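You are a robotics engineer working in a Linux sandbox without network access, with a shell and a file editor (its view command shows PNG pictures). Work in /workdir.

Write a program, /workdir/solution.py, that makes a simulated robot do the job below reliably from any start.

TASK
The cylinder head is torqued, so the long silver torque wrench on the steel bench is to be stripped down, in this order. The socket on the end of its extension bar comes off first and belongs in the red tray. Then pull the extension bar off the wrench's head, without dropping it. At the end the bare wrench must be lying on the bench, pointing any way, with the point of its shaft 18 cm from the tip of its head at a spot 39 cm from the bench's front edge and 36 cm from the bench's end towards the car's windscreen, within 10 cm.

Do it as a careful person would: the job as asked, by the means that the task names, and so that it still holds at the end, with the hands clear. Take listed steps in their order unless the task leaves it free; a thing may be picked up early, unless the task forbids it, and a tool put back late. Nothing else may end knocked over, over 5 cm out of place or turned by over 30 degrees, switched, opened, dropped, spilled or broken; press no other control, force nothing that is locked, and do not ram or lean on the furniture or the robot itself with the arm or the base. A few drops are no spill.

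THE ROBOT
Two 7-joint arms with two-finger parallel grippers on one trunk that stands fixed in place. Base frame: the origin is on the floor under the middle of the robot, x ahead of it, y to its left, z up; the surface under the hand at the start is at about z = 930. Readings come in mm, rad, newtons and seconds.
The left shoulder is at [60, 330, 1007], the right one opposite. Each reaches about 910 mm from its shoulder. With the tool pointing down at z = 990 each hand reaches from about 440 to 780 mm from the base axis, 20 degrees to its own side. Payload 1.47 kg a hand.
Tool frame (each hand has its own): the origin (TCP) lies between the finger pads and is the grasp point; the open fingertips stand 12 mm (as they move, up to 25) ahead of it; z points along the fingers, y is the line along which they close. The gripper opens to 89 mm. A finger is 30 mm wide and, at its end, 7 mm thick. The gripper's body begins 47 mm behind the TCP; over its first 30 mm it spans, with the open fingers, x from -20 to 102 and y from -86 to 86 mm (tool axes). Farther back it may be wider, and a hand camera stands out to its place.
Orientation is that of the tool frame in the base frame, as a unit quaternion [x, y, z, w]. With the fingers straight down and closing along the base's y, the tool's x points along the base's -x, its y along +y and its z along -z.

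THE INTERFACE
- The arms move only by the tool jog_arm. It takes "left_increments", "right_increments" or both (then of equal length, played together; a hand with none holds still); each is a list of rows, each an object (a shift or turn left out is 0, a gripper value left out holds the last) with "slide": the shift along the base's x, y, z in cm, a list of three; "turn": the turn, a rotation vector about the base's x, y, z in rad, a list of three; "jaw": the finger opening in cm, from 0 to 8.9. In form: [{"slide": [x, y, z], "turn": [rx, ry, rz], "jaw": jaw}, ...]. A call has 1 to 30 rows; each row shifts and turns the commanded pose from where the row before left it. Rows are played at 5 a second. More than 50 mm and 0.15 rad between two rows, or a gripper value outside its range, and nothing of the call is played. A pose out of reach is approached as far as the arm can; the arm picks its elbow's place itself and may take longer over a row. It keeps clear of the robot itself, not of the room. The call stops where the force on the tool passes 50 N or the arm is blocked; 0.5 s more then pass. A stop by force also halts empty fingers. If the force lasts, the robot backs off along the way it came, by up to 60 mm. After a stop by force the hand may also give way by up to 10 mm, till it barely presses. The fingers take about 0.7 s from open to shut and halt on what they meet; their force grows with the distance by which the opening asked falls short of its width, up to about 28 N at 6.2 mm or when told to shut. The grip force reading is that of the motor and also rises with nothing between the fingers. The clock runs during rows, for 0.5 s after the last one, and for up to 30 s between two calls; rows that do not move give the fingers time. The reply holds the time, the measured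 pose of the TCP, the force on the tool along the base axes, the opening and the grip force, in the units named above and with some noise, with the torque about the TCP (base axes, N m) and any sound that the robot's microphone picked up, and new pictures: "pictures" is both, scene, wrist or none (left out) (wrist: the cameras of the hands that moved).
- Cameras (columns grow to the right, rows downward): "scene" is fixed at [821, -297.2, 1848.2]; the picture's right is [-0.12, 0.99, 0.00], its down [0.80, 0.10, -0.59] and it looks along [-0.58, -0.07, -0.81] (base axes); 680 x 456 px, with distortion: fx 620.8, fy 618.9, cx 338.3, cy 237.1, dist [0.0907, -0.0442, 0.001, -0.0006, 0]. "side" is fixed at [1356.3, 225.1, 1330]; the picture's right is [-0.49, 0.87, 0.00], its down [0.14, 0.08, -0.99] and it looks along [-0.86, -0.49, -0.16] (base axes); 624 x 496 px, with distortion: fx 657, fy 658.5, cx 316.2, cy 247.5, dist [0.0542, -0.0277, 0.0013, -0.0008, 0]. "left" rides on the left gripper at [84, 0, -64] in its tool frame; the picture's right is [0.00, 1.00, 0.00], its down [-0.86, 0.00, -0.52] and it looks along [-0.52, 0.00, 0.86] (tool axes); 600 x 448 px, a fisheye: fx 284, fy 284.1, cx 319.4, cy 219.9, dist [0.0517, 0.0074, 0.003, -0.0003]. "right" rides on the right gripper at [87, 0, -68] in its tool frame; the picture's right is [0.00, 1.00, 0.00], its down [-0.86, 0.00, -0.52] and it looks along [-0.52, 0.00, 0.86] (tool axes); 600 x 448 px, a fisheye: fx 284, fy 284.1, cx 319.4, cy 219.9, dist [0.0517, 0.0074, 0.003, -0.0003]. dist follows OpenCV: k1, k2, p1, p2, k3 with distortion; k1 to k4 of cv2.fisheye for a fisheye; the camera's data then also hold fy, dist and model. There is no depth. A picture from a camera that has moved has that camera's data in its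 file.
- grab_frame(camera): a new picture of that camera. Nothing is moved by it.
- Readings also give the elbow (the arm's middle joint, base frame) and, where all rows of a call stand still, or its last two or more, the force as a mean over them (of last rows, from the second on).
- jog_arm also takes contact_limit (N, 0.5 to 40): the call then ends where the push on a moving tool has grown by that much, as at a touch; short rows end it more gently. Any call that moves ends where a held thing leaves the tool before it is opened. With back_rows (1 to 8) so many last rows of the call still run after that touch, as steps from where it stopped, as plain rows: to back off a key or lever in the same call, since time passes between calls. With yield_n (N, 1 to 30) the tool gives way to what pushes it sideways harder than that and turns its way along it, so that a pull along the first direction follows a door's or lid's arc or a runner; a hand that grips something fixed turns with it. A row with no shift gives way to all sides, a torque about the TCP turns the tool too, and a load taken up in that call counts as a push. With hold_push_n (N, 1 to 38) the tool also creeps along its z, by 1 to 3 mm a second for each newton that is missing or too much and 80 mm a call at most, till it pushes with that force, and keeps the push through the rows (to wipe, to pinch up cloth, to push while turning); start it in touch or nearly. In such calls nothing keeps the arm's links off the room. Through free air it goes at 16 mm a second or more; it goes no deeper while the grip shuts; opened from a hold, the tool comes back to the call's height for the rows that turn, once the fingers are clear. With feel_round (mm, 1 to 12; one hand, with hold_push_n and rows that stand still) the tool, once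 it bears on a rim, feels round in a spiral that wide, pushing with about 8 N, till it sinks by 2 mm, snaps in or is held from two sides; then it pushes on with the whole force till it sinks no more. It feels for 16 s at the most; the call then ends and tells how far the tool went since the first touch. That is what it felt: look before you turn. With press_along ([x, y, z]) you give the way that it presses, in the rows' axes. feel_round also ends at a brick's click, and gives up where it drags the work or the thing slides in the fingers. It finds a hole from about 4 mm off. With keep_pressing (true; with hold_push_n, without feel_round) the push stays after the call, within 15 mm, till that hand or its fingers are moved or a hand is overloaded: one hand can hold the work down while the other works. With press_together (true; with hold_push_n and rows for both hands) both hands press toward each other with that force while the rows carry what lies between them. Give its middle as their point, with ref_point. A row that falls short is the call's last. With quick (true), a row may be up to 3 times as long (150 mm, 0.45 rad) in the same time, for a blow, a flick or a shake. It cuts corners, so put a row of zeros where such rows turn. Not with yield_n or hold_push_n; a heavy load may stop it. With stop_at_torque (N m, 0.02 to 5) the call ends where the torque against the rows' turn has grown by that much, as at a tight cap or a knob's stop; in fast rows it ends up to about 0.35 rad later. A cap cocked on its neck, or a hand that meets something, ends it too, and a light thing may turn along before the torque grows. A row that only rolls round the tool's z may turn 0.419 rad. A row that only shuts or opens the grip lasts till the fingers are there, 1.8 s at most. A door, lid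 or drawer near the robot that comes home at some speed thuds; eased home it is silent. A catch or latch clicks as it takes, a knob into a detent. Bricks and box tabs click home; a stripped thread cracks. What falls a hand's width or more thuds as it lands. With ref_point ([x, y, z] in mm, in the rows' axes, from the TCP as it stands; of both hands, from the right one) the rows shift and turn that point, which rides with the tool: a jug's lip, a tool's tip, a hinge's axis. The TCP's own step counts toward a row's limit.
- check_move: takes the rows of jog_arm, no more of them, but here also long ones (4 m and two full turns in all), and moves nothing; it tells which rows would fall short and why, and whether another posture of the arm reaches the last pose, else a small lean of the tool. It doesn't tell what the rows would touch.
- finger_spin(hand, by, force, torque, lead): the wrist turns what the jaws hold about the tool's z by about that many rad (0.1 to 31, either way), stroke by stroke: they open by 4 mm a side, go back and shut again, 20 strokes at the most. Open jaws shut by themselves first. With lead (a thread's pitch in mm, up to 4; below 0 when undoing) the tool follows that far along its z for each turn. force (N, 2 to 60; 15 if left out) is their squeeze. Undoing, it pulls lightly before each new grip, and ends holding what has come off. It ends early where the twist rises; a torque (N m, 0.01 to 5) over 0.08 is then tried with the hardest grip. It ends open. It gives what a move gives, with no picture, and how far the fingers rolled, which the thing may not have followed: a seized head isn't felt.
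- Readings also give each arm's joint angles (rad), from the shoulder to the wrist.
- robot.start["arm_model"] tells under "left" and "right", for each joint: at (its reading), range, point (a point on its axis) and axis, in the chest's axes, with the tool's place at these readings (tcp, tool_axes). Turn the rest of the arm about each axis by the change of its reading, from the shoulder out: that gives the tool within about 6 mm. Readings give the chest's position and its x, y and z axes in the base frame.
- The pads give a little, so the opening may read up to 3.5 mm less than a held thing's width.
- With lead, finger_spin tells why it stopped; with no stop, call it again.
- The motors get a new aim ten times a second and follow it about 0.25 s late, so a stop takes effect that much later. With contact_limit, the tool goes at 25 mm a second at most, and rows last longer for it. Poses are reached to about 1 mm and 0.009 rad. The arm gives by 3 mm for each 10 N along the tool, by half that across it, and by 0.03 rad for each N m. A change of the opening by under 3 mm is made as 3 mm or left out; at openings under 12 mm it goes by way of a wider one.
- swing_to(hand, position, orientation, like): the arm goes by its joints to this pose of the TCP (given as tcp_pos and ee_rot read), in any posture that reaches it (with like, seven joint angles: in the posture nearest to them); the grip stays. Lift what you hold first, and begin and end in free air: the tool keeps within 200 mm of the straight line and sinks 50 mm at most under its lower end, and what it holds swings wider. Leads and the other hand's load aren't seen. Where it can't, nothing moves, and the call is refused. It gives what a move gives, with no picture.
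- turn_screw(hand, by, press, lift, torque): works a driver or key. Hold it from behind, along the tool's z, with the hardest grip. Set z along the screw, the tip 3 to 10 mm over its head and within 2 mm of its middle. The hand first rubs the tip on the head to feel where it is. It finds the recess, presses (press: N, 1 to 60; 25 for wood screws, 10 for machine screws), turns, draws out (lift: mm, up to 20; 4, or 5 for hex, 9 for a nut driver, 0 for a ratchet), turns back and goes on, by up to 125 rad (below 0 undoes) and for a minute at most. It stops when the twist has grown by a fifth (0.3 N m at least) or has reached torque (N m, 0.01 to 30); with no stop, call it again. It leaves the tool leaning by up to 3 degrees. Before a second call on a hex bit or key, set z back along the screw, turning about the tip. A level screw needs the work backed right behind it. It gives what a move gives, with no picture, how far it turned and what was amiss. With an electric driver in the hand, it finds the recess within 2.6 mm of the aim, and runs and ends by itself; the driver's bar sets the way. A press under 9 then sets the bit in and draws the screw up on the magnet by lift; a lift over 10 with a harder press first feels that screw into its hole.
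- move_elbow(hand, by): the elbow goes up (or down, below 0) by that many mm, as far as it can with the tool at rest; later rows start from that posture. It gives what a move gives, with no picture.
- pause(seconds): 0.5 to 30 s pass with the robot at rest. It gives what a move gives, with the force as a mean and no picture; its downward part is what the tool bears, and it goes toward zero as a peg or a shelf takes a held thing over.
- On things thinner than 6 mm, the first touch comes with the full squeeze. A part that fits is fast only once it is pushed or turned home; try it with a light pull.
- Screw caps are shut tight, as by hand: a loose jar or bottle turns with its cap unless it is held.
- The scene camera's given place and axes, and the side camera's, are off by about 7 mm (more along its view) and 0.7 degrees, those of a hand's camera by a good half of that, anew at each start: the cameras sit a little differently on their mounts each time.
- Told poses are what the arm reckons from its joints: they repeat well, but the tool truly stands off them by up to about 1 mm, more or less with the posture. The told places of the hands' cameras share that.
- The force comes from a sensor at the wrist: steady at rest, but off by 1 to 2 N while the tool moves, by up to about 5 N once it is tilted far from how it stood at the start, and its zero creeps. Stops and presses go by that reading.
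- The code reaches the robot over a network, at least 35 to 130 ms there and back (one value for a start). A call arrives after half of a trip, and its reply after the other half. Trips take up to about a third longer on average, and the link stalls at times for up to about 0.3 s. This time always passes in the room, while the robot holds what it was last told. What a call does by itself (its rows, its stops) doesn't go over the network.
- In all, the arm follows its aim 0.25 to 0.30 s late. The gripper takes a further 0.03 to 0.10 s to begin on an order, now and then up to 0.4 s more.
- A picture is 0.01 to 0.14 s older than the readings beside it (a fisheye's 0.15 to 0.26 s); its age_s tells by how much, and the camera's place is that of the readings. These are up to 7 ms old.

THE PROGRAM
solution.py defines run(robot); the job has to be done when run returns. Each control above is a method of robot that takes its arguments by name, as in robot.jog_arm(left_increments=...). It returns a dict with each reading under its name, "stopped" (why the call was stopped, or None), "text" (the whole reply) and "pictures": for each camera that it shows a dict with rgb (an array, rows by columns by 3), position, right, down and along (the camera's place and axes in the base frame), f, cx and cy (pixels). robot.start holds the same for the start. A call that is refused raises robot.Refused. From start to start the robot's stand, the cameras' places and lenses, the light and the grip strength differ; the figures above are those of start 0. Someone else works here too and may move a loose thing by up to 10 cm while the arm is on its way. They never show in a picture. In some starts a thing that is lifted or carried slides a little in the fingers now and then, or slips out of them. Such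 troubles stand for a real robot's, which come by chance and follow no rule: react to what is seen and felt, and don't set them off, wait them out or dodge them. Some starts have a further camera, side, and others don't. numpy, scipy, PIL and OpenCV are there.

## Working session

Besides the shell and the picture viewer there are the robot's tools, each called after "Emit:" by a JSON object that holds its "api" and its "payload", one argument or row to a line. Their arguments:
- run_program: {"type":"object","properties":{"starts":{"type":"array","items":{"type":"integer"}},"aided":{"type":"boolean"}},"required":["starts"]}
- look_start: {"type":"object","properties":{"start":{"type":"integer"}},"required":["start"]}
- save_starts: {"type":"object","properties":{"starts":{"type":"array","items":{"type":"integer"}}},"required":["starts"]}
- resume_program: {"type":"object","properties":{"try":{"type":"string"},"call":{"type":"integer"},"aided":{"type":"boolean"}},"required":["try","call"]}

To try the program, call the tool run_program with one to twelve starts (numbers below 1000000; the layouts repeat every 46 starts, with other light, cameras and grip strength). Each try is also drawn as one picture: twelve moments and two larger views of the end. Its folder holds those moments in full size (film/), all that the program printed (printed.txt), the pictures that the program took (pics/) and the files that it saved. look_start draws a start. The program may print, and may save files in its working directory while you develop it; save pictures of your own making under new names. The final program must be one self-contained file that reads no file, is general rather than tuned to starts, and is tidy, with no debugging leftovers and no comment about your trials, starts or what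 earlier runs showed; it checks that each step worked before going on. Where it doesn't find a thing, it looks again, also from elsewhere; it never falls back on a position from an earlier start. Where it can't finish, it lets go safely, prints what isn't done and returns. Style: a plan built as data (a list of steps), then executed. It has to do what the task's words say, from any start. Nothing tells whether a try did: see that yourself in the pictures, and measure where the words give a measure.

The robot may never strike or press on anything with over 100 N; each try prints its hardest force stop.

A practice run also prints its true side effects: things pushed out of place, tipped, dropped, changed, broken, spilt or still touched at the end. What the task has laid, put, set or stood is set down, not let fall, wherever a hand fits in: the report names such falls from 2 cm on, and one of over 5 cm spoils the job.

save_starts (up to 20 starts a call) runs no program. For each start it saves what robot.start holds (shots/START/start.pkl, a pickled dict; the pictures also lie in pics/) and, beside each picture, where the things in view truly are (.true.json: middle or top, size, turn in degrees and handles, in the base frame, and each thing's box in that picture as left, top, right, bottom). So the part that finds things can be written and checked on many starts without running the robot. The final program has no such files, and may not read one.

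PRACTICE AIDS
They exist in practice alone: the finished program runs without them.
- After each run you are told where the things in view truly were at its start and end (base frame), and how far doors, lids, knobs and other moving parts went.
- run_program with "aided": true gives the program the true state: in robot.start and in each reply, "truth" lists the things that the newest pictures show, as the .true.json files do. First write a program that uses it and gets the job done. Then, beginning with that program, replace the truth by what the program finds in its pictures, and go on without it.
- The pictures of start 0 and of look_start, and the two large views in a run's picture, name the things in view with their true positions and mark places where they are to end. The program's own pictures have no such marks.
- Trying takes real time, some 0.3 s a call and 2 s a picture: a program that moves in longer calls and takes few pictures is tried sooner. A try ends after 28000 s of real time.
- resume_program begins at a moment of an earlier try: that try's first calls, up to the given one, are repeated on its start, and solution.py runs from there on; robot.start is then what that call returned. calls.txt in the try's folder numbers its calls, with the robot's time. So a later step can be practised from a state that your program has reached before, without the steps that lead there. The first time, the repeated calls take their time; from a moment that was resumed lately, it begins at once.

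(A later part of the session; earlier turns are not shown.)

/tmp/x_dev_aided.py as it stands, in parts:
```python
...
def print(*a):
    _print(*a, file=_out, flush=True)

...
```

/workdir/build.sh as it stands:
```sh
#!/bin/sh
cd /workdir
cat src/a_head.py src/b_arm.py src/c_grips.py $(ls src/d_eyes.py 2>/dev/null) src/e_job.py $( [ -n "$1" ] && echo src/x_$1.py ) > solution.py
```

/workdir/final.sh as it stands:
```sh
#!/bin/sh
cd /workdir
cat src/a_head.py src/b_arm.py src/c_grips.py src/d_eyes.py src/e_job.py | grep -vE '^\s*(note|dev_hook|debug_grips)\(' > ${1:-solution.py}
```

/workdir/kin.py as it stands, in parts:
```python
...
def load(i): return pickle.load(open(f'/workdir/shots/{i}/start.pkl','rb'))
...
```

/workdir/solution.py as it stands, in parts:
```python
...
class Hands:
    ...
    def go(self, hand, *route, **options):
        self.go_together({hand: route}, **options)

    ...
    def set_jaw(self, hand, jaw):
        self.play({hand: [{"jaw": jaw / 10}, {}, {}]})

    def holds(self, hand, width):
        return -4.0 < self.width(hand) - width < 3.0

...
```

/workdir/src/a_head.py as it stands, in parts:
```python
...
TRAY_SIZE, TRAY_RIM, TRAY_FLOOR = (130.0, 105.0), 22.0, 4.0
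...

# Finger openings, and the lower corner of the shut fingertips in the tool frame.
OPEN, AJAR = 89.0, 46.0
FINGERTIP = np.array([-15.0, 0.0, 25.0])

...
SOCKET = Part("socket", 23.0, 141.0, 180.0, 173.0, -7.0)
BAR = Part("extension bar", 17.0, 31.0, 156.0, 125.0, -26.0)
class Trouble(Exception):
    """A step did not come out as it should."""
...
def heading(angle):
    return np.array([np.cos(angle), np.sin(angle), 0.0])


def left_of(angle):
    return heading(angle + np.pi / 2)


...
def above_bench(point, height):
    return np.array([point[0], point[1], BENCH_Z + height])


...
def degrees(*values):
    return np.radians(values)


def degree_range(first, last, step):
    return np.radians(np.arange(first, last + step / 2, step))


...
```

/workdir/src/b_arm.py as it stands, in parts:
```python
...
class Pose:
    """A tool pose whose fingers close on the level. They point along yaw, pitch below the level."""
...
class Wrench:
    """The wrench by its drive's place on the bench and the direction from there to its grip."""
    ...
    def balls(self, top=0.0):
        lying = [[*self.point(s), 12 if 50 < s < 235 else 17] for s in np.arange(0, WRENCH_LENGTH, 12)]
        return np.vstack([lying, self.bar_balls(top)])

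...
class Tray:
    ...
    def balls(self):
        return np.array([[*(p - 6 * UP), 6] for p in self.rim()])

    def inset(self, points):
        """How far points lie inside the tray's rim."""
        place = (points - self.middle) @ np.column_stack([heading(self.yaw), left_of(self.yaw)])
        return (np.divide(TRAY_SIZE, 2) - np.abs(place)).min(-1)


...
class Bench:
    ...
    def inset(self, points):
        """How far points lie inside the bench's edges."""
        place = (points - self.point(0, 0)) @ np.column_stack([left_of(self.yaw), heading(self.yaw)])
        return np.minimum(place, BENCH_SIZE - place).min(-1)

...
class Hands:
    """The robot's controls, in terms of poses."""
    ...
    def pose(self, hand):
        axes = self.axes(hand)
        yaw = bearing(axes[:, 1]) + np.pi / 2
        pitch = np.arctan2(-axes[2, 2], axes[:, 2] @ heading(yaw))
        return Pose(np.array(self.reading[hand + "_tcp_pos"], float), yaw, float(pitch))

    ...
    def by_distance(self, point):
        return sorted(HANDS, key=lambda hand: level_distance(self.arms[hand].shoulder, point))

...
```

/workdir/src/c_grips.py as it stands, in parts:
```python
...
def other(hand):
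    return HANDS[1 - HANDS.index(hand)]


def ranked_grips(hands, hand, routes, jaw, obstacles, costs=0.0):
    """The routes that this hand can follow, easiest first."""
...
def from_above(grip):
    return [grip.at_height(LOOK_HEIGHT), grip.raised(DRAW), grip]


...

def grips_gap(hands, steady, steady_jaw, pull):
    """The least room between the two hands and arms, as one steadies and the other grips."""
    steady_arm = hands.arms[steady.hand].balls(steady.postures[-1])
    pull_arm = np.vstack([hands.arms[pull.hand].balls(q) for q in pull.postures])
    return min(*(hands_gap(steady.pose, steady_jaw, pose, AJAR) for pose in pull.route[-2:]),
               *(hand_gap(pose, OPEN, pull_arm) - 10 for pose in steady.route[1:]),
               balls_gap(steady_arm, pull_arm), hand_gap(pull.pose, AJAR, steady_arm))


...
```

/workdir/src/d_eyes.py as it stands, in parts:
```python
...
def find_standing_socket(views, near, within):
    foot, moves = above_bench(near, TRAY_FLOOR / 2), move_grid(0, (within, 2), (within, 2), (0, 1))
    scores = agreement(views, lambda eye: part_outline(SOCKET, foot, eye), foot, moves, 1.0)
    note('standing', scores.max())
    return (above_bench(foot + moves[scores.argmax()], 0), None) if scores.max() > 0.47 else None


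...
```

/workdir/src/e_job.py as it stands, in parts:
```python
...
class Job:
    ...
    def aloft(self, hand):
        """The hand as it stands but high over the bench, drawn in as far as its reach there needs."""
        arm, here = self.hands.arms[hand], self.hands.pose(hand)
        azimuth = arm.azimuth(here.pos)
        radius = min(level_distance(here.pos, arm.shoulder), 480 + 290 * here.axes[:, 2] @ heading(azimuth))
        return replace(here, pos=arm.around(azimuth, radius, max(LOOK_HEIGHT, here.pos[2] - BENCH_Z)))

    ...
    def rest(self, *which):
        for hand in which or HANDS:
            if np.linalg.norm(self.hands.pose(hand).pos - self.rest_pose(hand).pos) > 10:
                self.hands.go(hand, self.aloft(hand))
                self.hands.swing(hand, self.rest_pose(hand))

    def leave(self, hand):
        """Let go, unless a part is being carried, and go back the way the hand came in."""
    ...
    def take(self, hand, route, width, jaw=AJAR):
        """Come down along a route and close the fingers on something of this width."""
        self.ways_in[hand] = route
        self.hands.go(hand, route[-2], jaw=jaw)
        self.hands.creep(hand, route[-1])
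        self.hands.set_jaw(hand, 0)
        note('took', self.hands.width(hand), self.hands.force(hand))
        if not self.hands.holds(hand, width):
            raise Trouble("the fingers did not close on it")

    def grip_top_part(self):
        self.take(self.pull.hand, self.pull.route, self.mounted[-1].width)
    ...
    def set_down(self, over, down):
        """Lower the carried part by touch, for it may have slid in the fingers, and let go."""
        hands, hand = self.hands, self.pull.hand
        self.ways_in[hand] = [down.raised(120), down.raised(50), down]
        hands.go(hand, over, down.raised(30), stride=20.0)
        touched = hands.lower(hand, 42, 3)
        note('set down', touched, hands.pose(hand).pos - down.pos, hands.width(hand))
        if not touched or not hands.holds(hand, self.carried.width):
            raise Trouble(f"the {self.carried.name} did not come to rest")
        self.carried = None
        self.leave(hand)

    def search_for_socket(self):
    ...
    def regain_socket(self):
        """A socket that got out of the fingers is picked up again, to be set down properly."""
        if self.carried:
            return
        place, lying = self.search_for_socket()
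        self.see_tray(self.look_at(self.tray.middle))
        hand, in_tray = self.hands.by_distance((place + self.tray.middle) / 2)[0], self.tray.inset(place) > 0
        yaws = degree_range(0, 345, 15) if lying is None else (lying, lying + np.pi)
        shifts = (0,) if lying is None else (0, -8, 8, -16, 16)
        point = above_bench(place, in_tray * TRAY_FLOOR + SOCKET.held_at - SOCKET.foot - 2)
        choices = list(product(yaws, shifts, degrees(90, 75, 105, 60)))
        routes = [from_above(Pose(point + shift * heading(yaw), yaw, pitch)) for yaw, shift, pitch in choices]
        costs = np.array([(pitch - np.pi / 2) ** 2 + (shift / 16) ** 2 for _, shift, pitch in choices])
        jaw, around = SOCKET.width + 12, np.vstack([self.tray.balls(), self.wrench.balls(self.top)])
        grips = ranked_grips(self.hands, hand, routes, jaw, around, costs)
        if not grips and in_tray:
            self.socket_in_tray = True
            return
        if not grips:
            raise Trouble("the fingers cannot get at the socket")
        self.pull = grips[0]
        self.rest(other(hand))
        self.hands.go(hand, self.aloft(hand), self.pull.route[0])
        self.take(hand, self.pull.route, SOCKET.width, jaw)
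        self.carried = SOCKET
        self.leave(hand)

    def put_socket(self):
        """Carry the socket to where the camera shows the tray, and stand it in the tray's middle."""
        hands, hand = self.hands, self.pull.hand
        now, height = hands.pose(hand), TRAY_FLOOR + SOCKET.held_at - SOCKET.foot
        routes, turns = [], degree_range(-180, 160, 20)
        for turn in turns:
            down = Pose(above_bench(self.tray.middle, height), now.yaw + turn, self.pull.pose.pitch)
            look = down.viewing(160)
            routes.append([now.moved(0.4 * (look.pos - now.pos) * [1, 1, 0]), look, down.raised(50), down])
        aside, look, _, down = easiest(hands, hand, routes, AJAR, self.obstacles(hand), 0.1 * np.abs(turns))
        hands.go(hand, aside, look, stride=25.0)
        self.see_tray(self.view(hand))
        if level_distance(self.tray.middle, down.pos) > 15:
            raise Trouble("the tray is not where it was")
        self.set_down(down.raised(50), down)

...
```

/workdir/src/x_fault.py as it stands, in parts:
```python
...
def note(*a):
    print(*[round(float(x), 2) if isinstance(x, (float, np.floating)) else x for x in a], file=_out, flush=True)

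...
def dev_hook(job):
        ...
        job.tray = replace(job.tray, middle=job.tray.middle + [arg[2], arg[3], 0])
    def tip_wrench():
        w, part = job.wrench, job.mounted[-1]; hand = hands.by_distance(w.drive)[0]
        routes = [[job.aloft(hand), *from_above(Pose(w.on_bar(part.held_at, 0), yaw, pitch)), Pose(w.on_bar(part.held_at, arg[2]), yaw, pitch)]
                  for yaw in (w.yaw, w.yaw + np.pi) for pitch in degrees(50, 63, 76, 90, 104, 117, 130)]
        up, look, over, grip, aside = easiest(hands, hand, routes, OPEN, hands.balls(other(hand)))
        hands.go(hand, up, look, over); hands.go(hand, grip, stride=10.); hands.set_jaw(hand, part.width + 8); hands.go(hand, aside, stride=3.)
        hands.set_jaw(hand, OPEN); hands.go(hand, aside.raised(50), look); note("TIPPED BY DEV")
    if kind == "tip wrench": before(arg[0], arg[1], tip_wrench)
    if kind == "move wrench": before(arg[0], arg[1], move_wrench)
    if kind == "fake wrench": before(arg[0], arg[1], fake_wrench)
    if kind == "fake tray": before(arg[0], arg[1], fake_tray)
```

View /workdir/runs/023_start3/film.png

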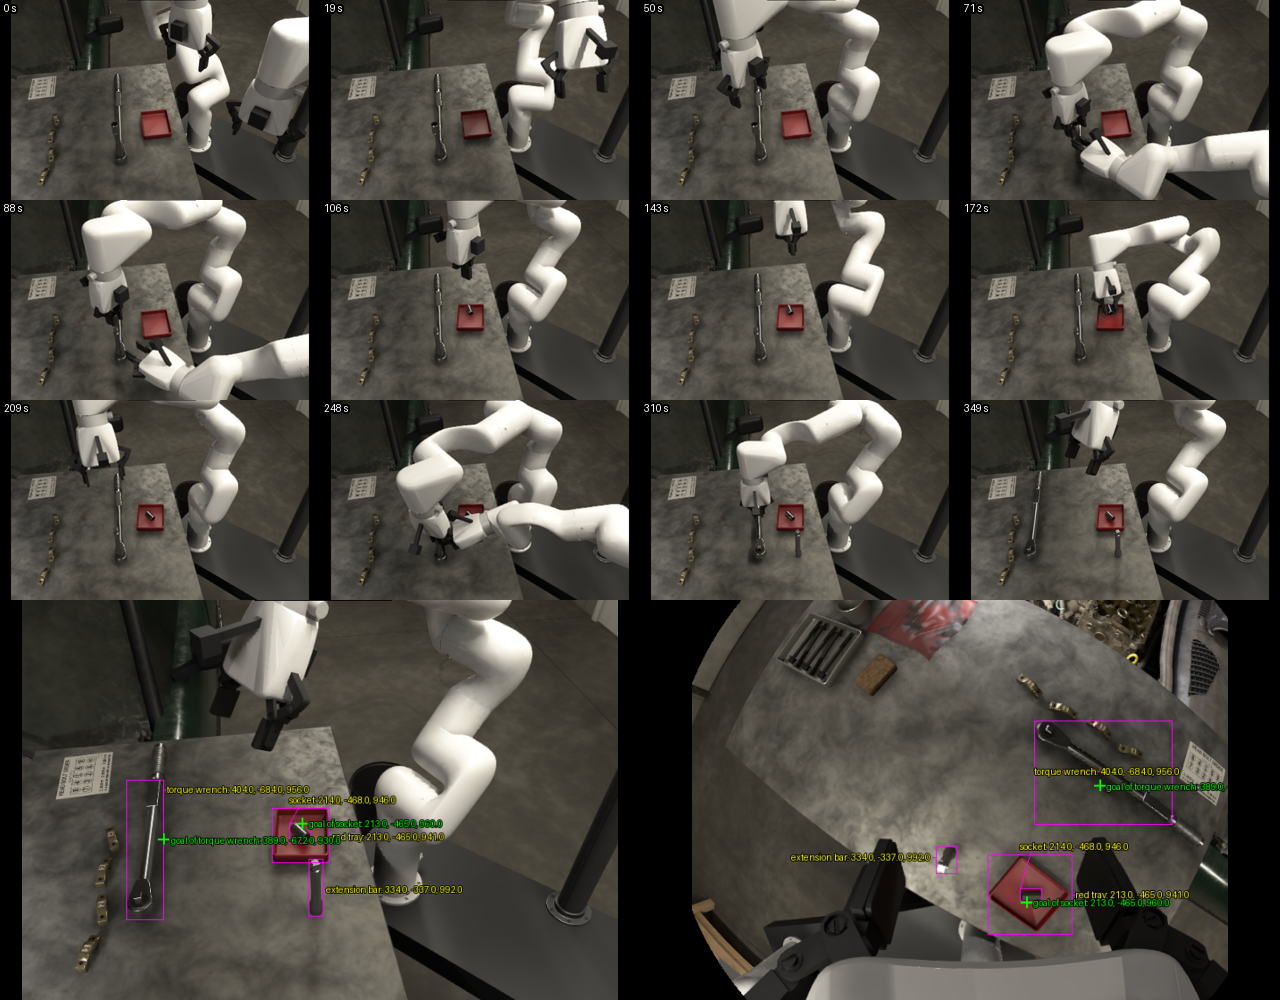

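```bash
cd /workdir && cat > t_regain.py <<'E'
import pickle, numpy as np, time, sys
exec(open('/workdir/cand.py').read())
class R: pass
def trial(start, wrench, tray, place, lying, shifts, jaw, lift=0):
    r=R(); r.start=pickle.load(open(f'shots/{start}/start.pkl','rb')); hands=Hands(r)
    hand=hands.by_distance((place+tray.middle)/2)[0]
    yaws = degree_range(0, 345, 15) if lying is None else (lying, lying + np.pi)
    point = above_bench(place, SOCKET.held_at - SOCKET.foot - 2+lift)
    choices = list(product(yaws, shifts, degrees(90, 75, 105, 60)))
    routes = [from_above(Pose(point + shift * heading(yaw), yaw, pitch)) for yaw, shift, pitch in choices]
    costs = np.array([(pitch - np.pi / 2) ** 2 + (shift / 16) ** 2 for _, shift, pitch in choices])
    around=np.vstack([tray.balls(), wrench.balls(BAR.top)])
    t=time.time(); g=ranked_grips(hands,hand,routes,jaw,around,costs)
    return len(g), (g[0].pose.pos-point).round() if g else None, np.degrees([g[0].pose.yaw,g[0].pose.pitch]).round() if g else None, round(time.time()-t,1)
w=Wrench(np.array([357,497,930.]),np.radians(-45)); t=Tray(np.array([351,293,930.]),np.radians(-39))
for sh in [(0,),(0,-8,8),(0,-8,8,-16,16)]:
    print(sh, trial(1,w,t,np.array([391,421,930.]),None,sh,35), trial(1,w,t,np.array([391,421,930.]),None,sh,35,8))
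E
./final.sh cand.py && python3 t_regain.py
```

```text
(0,) (0, None, None, 0.3) (0, None, None, 0.2)
(0, -8, 8) (4, array([-6., -6.,  0.]), array([45., 90.]), 0.6) (5, array([-6., -6.,  0.]), array([45., 90.]), 0.6)
(0, -8, 8, -16, 16) (22, array([-11., -11.,   0.]), array([45., 90.]), 0.9) (23, array([-11., -11.,   0.]), array([45., 90.]), 1.0)
```

```bash
cd /workdir && cp -r src src_ctx6 && python3 - <<'E'
p='src/e_job.py'; s=open(p).read()
old=s[s.index('        yaws = degree_range(0, 345, 15) if lying is None'):s.index('    def put_socket(self):')]
new='''        point = above_bench(place, in_tray * TRAY_FLOOR + SOCKET.held_at - SOCKET.foot - 2)
        around = np.vstack([self.tray.balls(), self.wrench.balls(self.top)])
        part, grip = socket_grip(self.hands, hand, point, lying, around)
        if grip is None and in_tray:
            self.socket_in_tray = True
            return
        if grip is None:
            raise Trouble("the fingers cannot get at the socket")
        self.rest(other(hand))
        self.hands.go(hand, self.aloft(hand), grip.route[0])
        self.take(hand, grip.route, part.width, part.width + SNUG)
        self.pull, self.carried = grip, part
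        self.leave(hand)

'''
s=s.replace(old,new)
s=s.replace('''        if not self.hands.holds(hand, width):
            raise Trouble("the fingers did not close on it")
''','''        if not self.hands.holds(hand, width):
            self.hands.set_jaw(hand, jaw)
            raise Trouble("the fingers did not close on it")
''')
s=s.replace('''did not come to rest")
        self.carried = None
''','''did not come to rest")
        hands.set_jaw(hand, self.carried.width + 20)
        self.carried = None
''')
open(p,'w').write(s)
p='src/c_grips.py'; s=open(p).read()
s=s.replace('''def grips_gap(hands''','''def socket_grip(hands, hand, point, lying, obstacles):
    """A grip on the loose socket, and the socket as it is then held: by its sides, or else by its ends."""
    by_ends = replace(SOCKET, width=SOCKET.top - SOCKET.foot)
    ways = ([(SOCKET, degree_range(0, 345, 15))] if lying is None
            else [(SOCKET, lying + degrees(0, 180)), (by_ends, lying + degrees(90, 270))])
    for part, yaws in ways:
        choices = list(product(yaws, (0, -9, 9), degrees(90, 75, 105, 60)))
        routes = [from_above(Pose(point + shift * heading(yaw), yaw, pitch)) for yaw, shift, pitch in choices]
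        costs = np.array([(pitch - np.pi / 2) ** 2 + (shift / 16) ** 2 for _, shift, pitch in choices])
        grips = ranked_grips(hands, hand, routes, part.width + SNUG, obstacles, costs)
        if grips:
            return part, grips[0]
    return None, None


def grips_gap(hands''')
open(p,'w').write(s)
p='src/a_head.py'; s=open(p).read()
s=s.replace('''# Finger openings, and the lower corner of the shut fingertips in the tool frame.
OPEN, AJAR = 89.0, 46.0
''','''# Finger openings, the play round a thing in a tight place, and the shut fingertips' lower corner in the tool frame.
OPEN, AJAR, SNUG = 89.0, 46.0, 12.0
''')
open(p,'w').write(s)
p='src/x_fault.py'; s=open(p).read()
s=s.replace('''    if kind == "tip wrench": before''','''    if kind == "socket slip" and len(arg) > 1:
        global socket_grip
        plain = socket_grip
        def socket_grip(hands, hand, point, lying, obstacles):
            if lying is not None:
                rail = [[*(above_bench(point, 16) + 18 * left_of(lying) + s * heading(lying)), 6] for s in range(-60, 61, 10)]
                obstacles = np.vstack([obstacles, rail])
            r = plain(hands, hand, point, lying, obstacles); note("SOCKET GRIP", lying, r[0], r[1] and r[1].pose); return r
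    if kind == "tip wrench": before''')
open(p,'w').write(s)
E
cat > faults.txt <<'E'
{0:("socket slip",0.4,1),1:("socket slip",0.5),2:("socket slip",0.5,1),4:("socket slip",0.35,1),5:("socket slip",0.8,1),
 6:("socket slip",0.25),7:("socket slip",0.3),8:("socket slip",0.3)}
E
./build.sh fault && python3 -c "import ast;compile(open('solution.py').read(),'s','exec')" && echo ok
```

```text
ok
```

Emit:
{"api": "run_program", "payload": {
  "starts": [0,1,2,4,5,6,7,8],
  "aided": true
}}

```text
start 0: the program ran to its end; ended at 264 s after 176 calls; force stops 0; side effects: socket was dropped, not set down; picture: runs/024_start0/film.png
truly, at the start (base frame, mm): extension bar middle [425.0, -426.0, 1024.0], turned -135.0 degrees; socket middle [425.0, -427.0, 1091.0], turned -135.0 degrees; red tray middle [230.0, -428.0, 941.0], turned -135.0 degrees; torque wrench middle [315.0, -534.0, 956.0], turned -135.0 degrees; steel bench middle top [389.0, -672.0, 930.0], turned -135.0 degrees; cam bearing cap middle [551.0, -629.0, 941.0], turned -126.0 degrees; cam bearing cap middle [499.0, -696.0, 941.0], turned -139.0 degrees; cam bearing cap middle [617.0, -575.0, 941.0], turned -149.0 degrees; cam bearing cap middle [436.0, -754.0, 941.0], turned -118.0 degrees; torque wrench grip middle [145.0, -704.0, 947.0], turned to 360.0 degrees (shut 0.0, open 2448.0)
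truly, at the end (base frame, mm): extension bar middle [426.0, -427.0, 1024.0], turned -135.0 degrees; socket middle [376.0, -416.0, 942.0], turned -105.0 degrees; red tray middle [230.0, -428.0, 941.0], turned -135.0 degrees; torque wrench middle [316.0, -535.0, 956.0], turned -135.0 degrees; steel bench middle top [389.0, -672.0, 930.0], turned -135.0 degrees
truly, parts that move: torque wrench grip turns from 0 (shut) to 2448 (open) degrees: 360 at the start, 360 to 360 on the way, 360 at the end
put_socket: the held thing left the tool
The socket has slipped out of the fingers.
regain_socket: the fingers cannot get at the socket
regain_socket: the fingers cannot get at the socket
regain_socket: the fingers cannot get at the socket
regain_socket: the fingers cannot get at the socket
Not done: put the socket in the red tray; pull the extension bar off the wrench; lay the wrench at its spot; look the work over and take the hands clear

start 1: the program ran to its end; ended at 315 s after 176 calls; force stops 0; side effects: none; picture: runs/024_start1/film.png
truly, at the start (base frame, mm): extension bar middle [355.0, 495.0, 1024.0], turned -45.0 degrees; socket middle [356.0, 496.0, 1091.0], turned -45.0 degrees; red tray middle [357.0, 302.0, 941.0], turned -46.0 degrees; torque wrench middle [463.0, 386.0, 956.0], turned -45.0 degrees; steel bench middle top [601.0, 460.0, 930.0], turned -45.0 degrees
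truly, at the end (base frame, mm): extension bar middle [234.0, 436.0, 992.0], turned -43.0 degrees; socket middle [361.0, 300.0, 945.0], turned 61.0 degrees; red tray middle [358.0, 302.0, 941.0], turned -46.0 degrees; torque wrench middle [582.0, 461.0, 956.0], turned -57.0 degrees; steel bench middle top [601.0, 460.0, 930.0], turned -45.0 degrees
truly, parts that move: torque wrench grip turns from 0 (shut) to 2448 (open) degrees: 360 at the start, 360 to 360 on the way, 360 at the end
put_socket: the held thing left the tool
The socket has slipped out of the fingers.
Done.

start 2: the program ran to its end; ended at 422 s after 304 calls; force stops 0; side effects: socket on the floor; picture: runs/024_start2/film.png
truly, at the start (base frame, mm): extension bar middle [601.0, 49.0, 1024.0], turned -90.0 degrees; socket middle [602.0, 49.0, 1091.0], turned -90.0 degrees; red tray middle [465.0, -90.0, 941.0], turned -90.0 degrees; torque wrench middle [600.0, -105.0, 956.0], turned -90.0 degrees; steel bench middle top [750.0, -150.0, 930.0], turned -90.0 degrees; torque wrench grip middle [600.0, -346.0, 947.0], turned to 360.0 degrees (shut 0.0, open 2448.0)
truly, at the end (base frame, mm): extension bar middle [604.0, 49.0, 1024.0], turned -90.0 degrees; socket middle [204.0, 160.0, 11.0], turned 123.0 degrees; red tray middle [465.0, -90.0, 941.0], turned -90.0 degrees; torque wrench middle [602.0, -105.0, 956.0], turned -90.0 degrees; steel bench middle top [750.0, -150.0, 930.0], turned -90.0 degrees; torque wrench grip middle [600.0, -346.0, 947.0], turned to 360.0 degrees (shut 0.0, open 2448.0)
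truly, parts that move: torque wrench grip turns from 0 (shut) to 2448 (open) degrees: 360 at the start, 360 to 360 on the way, 360 at the end
put_socket: the held thing left the tool
The socket has slipped out of the fingers.
regain_socket: the fingers cannot get at the socket
regain_socket: the socket was not found on the bench
regain_socket: the fingers cannot get at the socket
regain_socket: the fingers cannot get at the socket
Not done: put the socket in the red tray; pull the extension bar off the wrench; lay the wrench at its spot; look the work over and take the hands clear

start 4: the program ran to its end; ended at 611 s after 384 calls; force stops 0; side effects: none; picture: runs/024_start4/film.png
truly, at the start (base frame, mm): extension bar middle [355.0, 495.0, 1024.0], turned -45.0 degrees; socket middle [356.0, 496.0, 1091.0], turned -45.0 degrees; red tray middle [358.0, 302.0, 941.0], turned -46.0 degrees; torque wrench middle [463.0, 386.0, 956.0], turned -45.0 degrees; steel bench middle top [601.0, 460.0, 930.0], turned -45.0 degrees
truly, at the end (base frame, mm): extension bar middle [237.0, 438.0, 992.0], turned -44.0 degrees; socket middle [357.0, 304.0, 953.0], turned -142.0 degrees; red tray middle [358.0, 302.0, 941.0], turned -46.0 degrees; torque wrench middle [600.0, 443.0, 956.0], turned -58.0 degrees; steel bench middle top [601.0, 460.0, 930.0], turned -45.0 degrees
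truly, parts that move: torque wrench grip turns from 0 (shut) to 2448 (open) degrees: 360 at the start, 360 to 360 on the way, 360 at the end
put_socket: the held thing left the tool
The socket has slipped out of the fingers.
regain_socket: the socket was not found on the bench
Not done: put the socket in the red tray

start 5: the program ran to its end; ended at 457 s after 335 calls; force stops 0; side effects: socket on the floor; picture: runs/024_start5/film.png
truly, at the start (base frame, mm): extension bar middle [601.0, 49.0, 1024.0], turned -90.0 degrees; socket middle [602.0, 49.0, 1091.0], turned -90.0 degrees; red tray middle [465.0, -90.0, 941.0], turned -90.0 degrees; torque wrench middle [600.0, -105.0, 956.0], turned -90.0 degrees; steel bench middle top [750.0, -150.0, 930.0], turned -90.0 degrees; torque wrench grip middle [600.0, -346.0, 947.0], turned to 360.0 degrees (shut 0.0, open 2448.0)
truly, at the end (base frame, mm): extension bar middle [604.0, 48.0, 1024.0], turned -90.0 degrees; socket middle [-419.0, -138.0, 12.0], turned -35.0 degrees; red tray middle [465.0, -90.0, 941.0], turned -90.0 degrees; torque wrench middle [602.0, -106.0, 956.0], turned -90.0 degrees; steel bench middle top [750.0, -150.0, 930.0], turned -90.0 degrees; torque wrench grip middle [601.0, -347.0, 947.0], turned to 360.0 degrees (shut 0.0, open 2448.0)
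truly, parts that move: torque wrench grip turns from 0 (shut) to 2448 (open) degrees: 360 at the start, 360 to 360 on the way, 360 at the end
put_socket: the held thing left the tool
The socket has slipped out of the fingers.
regain_socket: the socket was not found on the bench
regain_socket: the socket was not found on the bench
regain_socket: the socket was not found on the bench
regain_socket: the socket was not found on the bench
Not done: put the socket in the red tray; pull the extension bar off the wrench; lay the wrench at its spot; look the work over and take the hands clear

start 6: the program ran to its end; ended at 324 s after 177 calls; force stops 0; side effects: none; picture: runs/024_start6/film.png
truly, at the start (base frame, mm): extension bar middle [425.0, -426.0, 1024.0], turned -135.0 degrees; socket middle [425.0, -427.0, 1091.0], turned -135.0 degrees; red tray middle [230.0, -428.0, 941.0], turned -135.0 degrees; torque wrench middle [315.0, -534.0, 956.0], turned -135.0 degrees; steel bench middle top [389.0, -672.0, 930.0], turned -135.0 degrees
truly, at the end (base frame, mm): extension bar middle [366.0, -307.0, 992.0], turned -116.0 degrees; socket middle [228.0, -423.0, 953.0], turned 44.0 degrees; red tray middle [230.0, -428.0, 941.0], turned -135.0 degrees; torque wrench middle [406.0, -673.0, 956.0], turned -135.0 degrees; steel bench middle top [389.0, -672.0, 930.0], turned -135.0 degrees
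truly, parts that move: torque wrench grip turns from 0 (shut) to 2448 (open) degrees: 360 at the start, 360 to 360 on the way, 360 at the end
put_socket: the held thing left the tool
The socket has slipped out of the fingers.
pull_apart: the left hand did not get where it was sent
Done.

start 7: the program ran to its end; ended at 291 s after 194 calls; force stops 0; side effects: socket was dropped, not set down; picture: runs/024_start7/film.png
truly, at the start (base frame, mm): extension bar middle [355.0, 495.0, 1024.0], turned -45.0 degrees; socket middle [356.0, 496.0, 1091.0], turned -45.0 degrees; red tray middle [355.0, 306.0, 941.0], turned -47.0 degrees; torque wrench middle [463.0, 386.0, 956.0], turned -45.0 degrees; steel bench middle top [601.0, 460.0, 930.0], turned -45.0 degrees
truly, at the end (base frame, mm): extension bar middle [356.0, 496.0, 1024.0], turned -45.0 degrees; socket middle [370.0, 446.0, 949.0], turned -50.0 degrees; red tray middle [355.0, 306.0, 941.0], turned -47.0 degrees; torque wrench middle [464.0, 386.0, 956.0], turned -45.0 degrees; steel bench middle top [601.0, 460.0, 930.0], turned -45.0 degrees
truly, parts that move: torque wrench grip turns from 0 (shut) to 2448 (open) degrees: 360 at the start, 360 to 360 on the way, 360 at the end
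put_socket: the held thing left the tool
The socket has slipped out of the fingers.
regain_socket: the fingers cannot get at the socket
regain_socket: the fingers cannot get at the socket
regain_socket: the fingers cannot get at the socket
regain_socket: the fingers cannot get at the socket
Not done: put the socket in the red tray; pull the extension bar off the wrench; lay the wrench at its spot; look the work over and take the hands clear

start 8: the program ran to its end; ended at 328 s after 189 calls; force stops 0; side effects: none; picture: runs/024_start8/film.png
truly, at the start (base frame, mm): extension bar middle [601.0, 49.0, 1024.0], turned -90.0 degrees; socket middle [602.0, 49.0, 1091.0], turned -90.0 degrees; red tray middle [465.0, -90.0, 941.0], turned -90.0 degrees; torque wrench middle [600.0, -105.0, 956.0], turned -90.0 degrees; steel bench middle top [750.0, -150.0, 930.0], turned -90.0 degrees
truly, at the end (base frame, mm): extension bar middle [545.0, 169.0, 992.0], turned -82.0 degrees; socket middle [464.0, -90.0, 945.0], turned -6.0 degrees; red tray middle [465.0, -90.0, 941.0], turned -90.0 degrees; torque wrench middle [739.0, -157.0, 956.0], turned -102.0 degrees; steel bench middle top [750.0, -150.0, 930.0], turned -90.0 degrees
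truly, parts that move: torque wrench grip turns from 0 (shut) to 2448 (open) degrees: 360 at the start, 360 to 360.1 on the way, 360.1 at the end
put_socket: the held thing left the tool
The socket has slipped out of the fingers.
Done.
```

```bash
cd /workdir && grep -v "pic \|pull \|leans" runs/024_start4/dev.txt | cut -c1-200 | awk '/SLIPPED/{f=1} f' | grep -v "^change\|REPLY" | head -130
```

```text
SLIPPED
-- 90 back_off
-- 90 regain_socket
   MOVED 99.4 socket [356.0, 496.0, 1091.0] -> [301.0, 370.0, 949.0] -83.0 180
standing 0.51
tray 1.72
SOCKET GRIP None Part(name='socket', width=23.0, foot=141.0, top=180.0, held_at=173.0, shifts_balance=-7.0) Pose(pos=array([294.24, 374.89, 960.  ]), yaw=np.float64(2.356194490192345), pitch=np.float6
took 22.8 [0.2 0.1 0.1]
-- 150 put_socket
   MOVED 153.7 socket [301.0, 370.0, 949.0] -> [339.0, 233.0, 1080.0] -142.0 180
tray 1.63
set down True [ 0.4  -0.12 -2.8 ] 22.8
-- 162 look_in_tray
   MOVED 167.3 socket [339.0, 233.0, 1080.0] -> [356.0, 295.0, 953.0] -142.0 180
tray 1.68
standing 0.46
lying 0.09 [283.57 270.6  947.  ] 0.0
-- 167 back_off
-- 167 regain_socket
standing 0.48
tray 1.67
SOCKET GRIP None Part(name='socket', width=23.0, foot=141.0, top=180.0, held_at=173.0, shifts_balance=-7.0) Pose(pos=array([355.6 , 294.53, 964.  ]), yaw=np.float64(1.5707963267948966), pitch=np.float
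took 23.2 [ 0.5 -0.1  0.4]
-- 220 put_socket
   MOVED 223.4 socket [356.0, 295.0, 953.0] -> [358.0, 270.0, 1078.0] -142.0 180
tray 1.63
set down True [ 0.58 -0.17 -2.3 ] 23.2
-- 232 look_in_tray
   MOVED 237.4 socket [358.0, 270.0, 1078.0] -> [358.0, 299.0, 953.0] -142.0 180
tray 1.68
standing 0.46
lying 0.1 [281.9  278.14 947.  ] 0.0
-- 237 back_off
-- 237 regain_socket
standing 0.5
tray 1.68
SOCKET GRIP None Part(name='socket', width=23.0, foot=141.0, top=180.0, held_at=173.0, shifts_balance=-7.0) Pose(pos=array([357.6 , 298.53, 964.  ]), yaw=np.float64(1.5707963267948966), pitch=np.float
took 23.2 [0.6 0.1 0.3]
-- 289 put_socket
   MOVED 292.1 socket [358.0, 299.0, 953.0] -> [358.0, 274.0, 1078.0] -143.0 180
tray 1.64
set down True [ 0.15  0.23 -2.1 ] 23.2
-- 301 look_in_tray
   MOVED 306.1 socket [358.0, 274.0, 1078.0] -> [357.0, 304.0, 953.0] -142.0 180
tray 1.68
standing 0.49
-- 306 back_off
-- 306 study_wrench
shaft 0.88
wrench 0.47 [356.   497.19] -45.54
-- 319 bring_within_reach
-- 319 set_upright
-- 319 choose_grips
grips right [ 8. 31.] 0.69 left [ 75. 102.] 0.02
-- 319 line_up
unmoved 3.04
-- 338 press_head
pressed at [ 0.8  -0.78 -1.23]
-- 346 grip_top_part
took 16.4 [ 1.4 -0.8  0.8]
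-- 352 pull_apart
pulled True 12.0 27.28 0 16.4
-- 368 back_off
-- 368 stand_part
stand at [ 236.    437.19 1024.  ]
set down True [ 0.   -0.09 -0.3 ] 16.4
-- 378 back_off
-- 378 study_wrench
   MOVED 385.5 extension bar [357.0, 499.0, 1024.0] -> [237.0, 438.0, 992.0] -44.0 0
shaft 0.9
wrench 0.5 [356.52 497.21] -45.71
-- 395 check_spot
off spot 151.14
-- 395 lay_wrench_at_spot
carry left [487.81 362.64 959.  ] [617.23 413.45 999.  ] [314.29 302.29  90.  ]
unmoved 1.8
took 21.2 [3.3 0.6 0.1]
lowered [618.  413.3 958.7] [-3.7 -0.7  0.1]
-- 426 study_wrench
   MOVED 432.0 torque wrench [465.0, 389.0, 956.0] -> [600.0, 443.0, 956.0] -58.0 1
shaft 1.02
wrench 0.51 [517.06 572.5 ] -57.77
-- 442 check_spot
off spot 14.96
-- 442 back_off
-- 442 look_in_tray
tray 1.67
standing 0.46
lying 0.09 [289.73 278.06 947.  ] 0.09
-- 448 finish
-- 450 back_off
-- 450 regain_socket
standing 0.16
lying 0.3 [735.68 214.64 947.  ] 2.53
standing 0.19
lying 0.29 [736.72 215.53 947.  ] 2.53
standing 0.51
standing 0.25
lying 0.34 [547.02 507.26 947.  ] 1.83
standing 0.14
lying 0.3 [736.01 207.25 947.  ] 2.44
standing 0.16
lying 0.3 [736.3  216.22 947.  ] 2.53
standing 0.51
standing 0.25
lying 0.32 [626.99 385.22 947.  ] 2.53
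-- 608 back_off
-- 608 back_off
-- 608 rest
```

```bash
cd /workdir && grep -v "pic \|leans" runs/024_start6/dev.txt | cut -c1-420 | awk '/choose_grips/{n++} n==2' | head -50; echo; grep -v "pic \|pull \|leans" runs/024_start2/dev.txt | cut -c1-200 | awk '/SLIPPED/{f=1} f' | head -30
```

```text
-- 188 choose_grips
grips left [18. 26.] 0.23 right [ 30. 102.] 0.02
-- 188 line_up
unmoved 1.0
-- 207 press_head
   REPLY 215 ["stopped in row 8 (left hand): the force on the tool changed by as much as was asked; the commanded pose now lies on the row's line, as far along as the tool got"] {'left': (array([ 388.7, -441.1,  985.3]), 0.0)}
pressed at [-0.88 -0.2  -0.14]
-- 215 grip_top_part
took 16.4 [-1.2  0.   1.8]
-- 221 pull_apart
   pull 5.6 3.0
   pull 11.9 6.5
   pull 12.8 11.5
   pull 18.3 14.9
   pull 22.6 19.5
   pull 4.2 22.6
pulled True 10.0 27.28 0 16.4
   REPLY 230 ['left hand out of reach, approached as far as the arm can: row 4 (row 4: the arm would meet the other arm; short by 5.0 mm and 0.0 rad)'] {'left': (array([ 357.1, -406.1, 1011.3]), 0.0)}
-- 230 back_off
-- 240 stand_part
stand at [ 366.07 -307.06 1024.  ]
   REPLY 245 ["stopped in row 12 (right hand): the force on the tool changed by as much as was asked; the commanded pose now lies on the row's line, as far along as the tool got"] {'right': (array([ 365.9, -306.7, 1024.2]), 16.4)}
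set down True [-0.17  0.36  0.2 ] 16.4
-- 249 back_off
-- 249 study_wrench
   MOVED 259.9 extension bar [426.0, -427.0, 1024.0] -> [366.0, -307.0, 992.0] -116.0 0
shaft 1.01
wrench 0.52 [ 426.2 -428.6] -135.37
-- 270 check_spot
off spot 162.35
-- 270 lay_wrench_at_spot
carry right [ 292.41 -560.67  959.  ] [ 380.75 -696.89  999.  ] [404.63 404.63  90.  ]
unmoved 2.5
took 21.3 [-0.1  0.4 -0.1]
lowered [ 382.  -697.3  959.1] [-2.3  1.6  3. ]
-- 300 study_wrench
   MOVED 304.9 torque wrench [316.0, -537.0, 956.0] -> [406.0, -673.0, 956.0] -135.0 1
shaft 0.96
wrench 0.54 [ 515.15 -565.22] -135.2
-- 314 check_spot
off spot 1.21
-- 314 back_off
-- 314 look_in_tray
tray 1.66
standing 0.69
-- 320 finish
-- 324 back_off

SLIPPED
-- 95 back_off
-- 95 regain_socket
   MOVED 105.0 socket [602.0, 49.0, 1091.0] -> [204.0, 160.0, 11.0] 123.0 90
change 0.36 [1037.  -49.  945.]
change 0.33 [932. 596. 945.]
change 0.31 [1055. -484.  945.]
change 0.27 [1055.  383.  945.]
standing 0.18
lying 0.29 [1043.48  -85.59  947.  ] 1.92
standing 0.29
lying 0.36 [885.26 585.75 947.  ] 2.44
tray 1.72
SOCKET GRIP 2.44 None None
-- 181 back_off
-- 181 regain_socket
change 0.33 [932. 596. 945.]
change 0.33 [1037.  -49.  945.]
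change 0.26 [1055. -484.  945.]
standing 0.27
lying 0.35 [885.26 585.75 947.  ] 2.44
standing 0.18
lying 0.29 [1043.48  -85.59  947.  ] 1.92
standing 0.08
lying 0.27 [1069.28 -510.21  947.  ] 2.44
-- 268 back_off
-- 268 regain_socket
change 0.35 [932. 596. 945.]
change 0.33 [1037.  -49.  945.]
change 0.3 [1055. -484.  945.]
```

```bash
cd /workdir && grep -h "^standing" runs/0{14,15,16,21,22,23,24}_*/dev.txt | awk '{print $2}' | sort -n | uniq -c | awk '{printf "%s:%s ",$2,$1}'; echo; grep -h "^lying" runs/0{14,15,16,21,22,23,24}_*/dev.txt | awk '{print $2}' | sort -n | uniq -c | awk '{printf "%s:%s ",$2,$1}'; echo; for s in 0 1 7 8; do echo == $s; grep -v "pic \|pull \|leans" runs/024_start$s/dev.txt | cut -c1-250 | awk '/SLIPPED/{f=1} f' | grep "standing\|lying\|SOCKET\|MOVED\|took" | head -8; done
cat > t_regain.py <<'E'
import pickle, numpy as np, time, sys
src=open('/workdir/cand.py').read()
if len(sys.argv)>1: src=src.replace('(0, -9, 9), degrees(90, 75, 105, 60)', sys.argv[1])
exec(src)
class R: pass
H={}
def trial(start, wrench, tray, place, lying):
    if start not in H:
        r=R(); r.start=pickle.load(open(f'shots/{start}/start.pkl','rb')); H[start]=Hands(r)
    hands=H[start]
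    hand=hands.by_distance((place+tray.middle)/2)[0]
    point = above_bench(place, SOCKET.held_at - SOCKET.foot - 2)
    around=np.vstack([tray.balls(), wrench.balls(BAR.top)])
    t=time.time(); p,g=socket_grip(hands,hand,point,lying,around)
    return (p.width,(g.pose.pos-point).round(), np.degrees([g.pose.yaw,g.pose.pitch]).round(), round(g.cost,1)) if g else None
P=lambda x,y:np.array([x,y,930.])
C=(1,Wrench(P(356,496),np.radians(-45)),Tray(P(355,306),np.radians(-47)))
A=(0,Wrench(P(426,-427),np.radians(-135)),Tray(P(230,-428),np.radians(-135)))
B=(2,Wrench(P(602,49),np.radians(-90)),Tray(P(465,-90),np.radians(-90)))
print(trial(*C,P(370,446),None)); print(trial(*A,P(376,-416),np.radians(-15)),trial(*A,P(376,-416),np.radians(75)))
rng=np.random.default_rng(0)
for L in (A,B,C):
    ok=n=0
    while n<40:
        p=L[1].point(rng.uniform(-60,220),0)+left_of(L[1].yaw)*rng.uniform(-130,40); ly=None if rng.random()<.3 else rng.uniform(0,np.pi)
        pts=np.array([p]) if ly is None else np.array([p+s*heading(ly) for s in (-10,0,10)])
        b=np.vstack([L[1].balls(),L[2].balls()])
        if (np.linalg.norm(pts[:,None,:2]-b[:,:2],axis=2)-b[:,3]).min()<10 or L[2].inset(p)>0: continue
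        n+=1; ok+=trial(*L,p,ly) is not None
    print(ok,n)
E
./final.sh cand.py; python3 t_regain.py; python3 t_regain.py "(0, -9, 9), degree_range(45, 135, 15)"; python3 t_regain.py "(0, -6, 6, -12, 12), degree_range(45, 135, 15)"
```

```text
0.03:2 0.08:1 0.12:3 0.13:1 0.14:3 0.15:2 0.16:3 0.17:3 0.18:4 0.19:7 0.2:2 0.23:4 0.24:8 0.25:8 0.26:2 0.27:4 0.28:6 0.29:3 0.46:3 0.48:1 0.49:1 0.5:1 0.51:3 0.58:1 0.59:1 0.6:4 0.61:4 0.62:2 0.63:2 0.64:1 0.65:7 0.66:7 0.67:18 0.68:20 0.69:16 0.7:5 
0.09:2 0.1:1 0.15:1 0.2:1 0.22:1 0.23:2 0.24:1 0.25:1 0.26:1 0.27:2 0.28:1 0.29:8 0.3:4 0.32:1 0.33:2 0.34:1 0.35:2 0.36:2 0.37:2 0.38:2 0.4:2 0.41:2 0.42:1 0.44:1 0.46:1 0.47:2 0.48:3 0.53:1 0.54:4 0.62:1 0.69:1 0.72:2 0.74:1 0.76:2 0.77:2 0.78:2 0.79:1 0.84:1 0.85:1 
== 0
   MOVED 106.7 socket [425.0, -427.0, 1091.0] -> [376.0, -416.0, 942.0] -105.0 90
standing 0.15
lying 0.72 [ 376.41 -419.36  947.  ] 2.88
SOCKET GRIP 2.88 None None
standing 0.16
lying 0.69 [ 375.74 -419.08  947.  ] 2.88
SOCKET GRIP 2.88 None None
standing 0.14
== 1
   MOVED 99.4 socket [356.0, 496.0, 1091.0] -> [191.0, 521.0, 941.0] 59.0 90
standing 0.12
lying 0.79 [188.64 520.6  947.  ] 2.62
took 23.2 [-0.6  0.3  0. ]
   MOVED 152.2 socket [191.0, 521.0, 941.0] -> [362.0, 299.0, 1071.0] 61.0 90
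   MOVED 164.8 socket [362.0, 299.0, 1071.0] -> [361.0, 300.0, 945.0] 61.0 90
standing 0.23
lying 0.48 [360.82 300.44 947.  ] 2.62
== 7
   MOVED 101.1 socket [356.0, 496.0, 1091.0] -> [370.0, 446.0, 949.0] -50.0 0
standing 0.03
lying 0.33 [350.72 515.36 947.  ] 0.52
standing 0.59
standing 0.6
standing 0.58
standing 0.03
lying 0.33 [357.   519.19 947.  ] 0.26
== 8
   MOVED 106.0 socket [602.0, 49.0, 1091.0] -> [562.0, 126.0, 941.0] -6.0 90
standing 0.12
lying 0.76 [559.78 124.88 947.  ] 1.48
took 22.8 [-0.5  0.7  4.2]
   MOVED 165.3 socket [562.0, 126.0, 941.0] -> [474.0, 17.0, 1070.0] -6.0 90
   MOVED 182.9 socket [474.0, 17.0, 1070.0] -> [464.0, -90.0, 945.0] -6.0 90
standing 0.24
lying 0.53 [466.02 -89.15 947.  ] 1.48
None
None None
30 40
31 40
34 40
None
None None
34 40
32 40
36 40
None
None None
36 40
33 40
37 40
```

```bash
cd /workdir && python3 - <<'E'
p='src/c_grips.py'; s=open(p).read()
s=s.replace('(0, -9, 9), degrees(90, 75, 105, 60)','(0, -9, 9), degree_range(45, 120, 15)'); open(p,'w').write(s)
p='src/d_eyes.py'; s=open(p).read()
s=s.replace('None) if scores.max() > 0.47 else None','None) if scores.max() > 0.39 else None'); open(p,'w').write(s)
E
cat > faults.txt <<'E'
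{1:("socket slip",0.5,1),8:("socket slip",0.3,1),11:("socket slip",0.35,1),9:("socket slip",0.5,1),10:("socket slip",0.55,1),12:("socket slip",0.3,1)}
E
./build.sh fault && python3 -c "import ast;compile(open('solution.py').read(),'s','exec')" && echo ok
```

```text
ok
```

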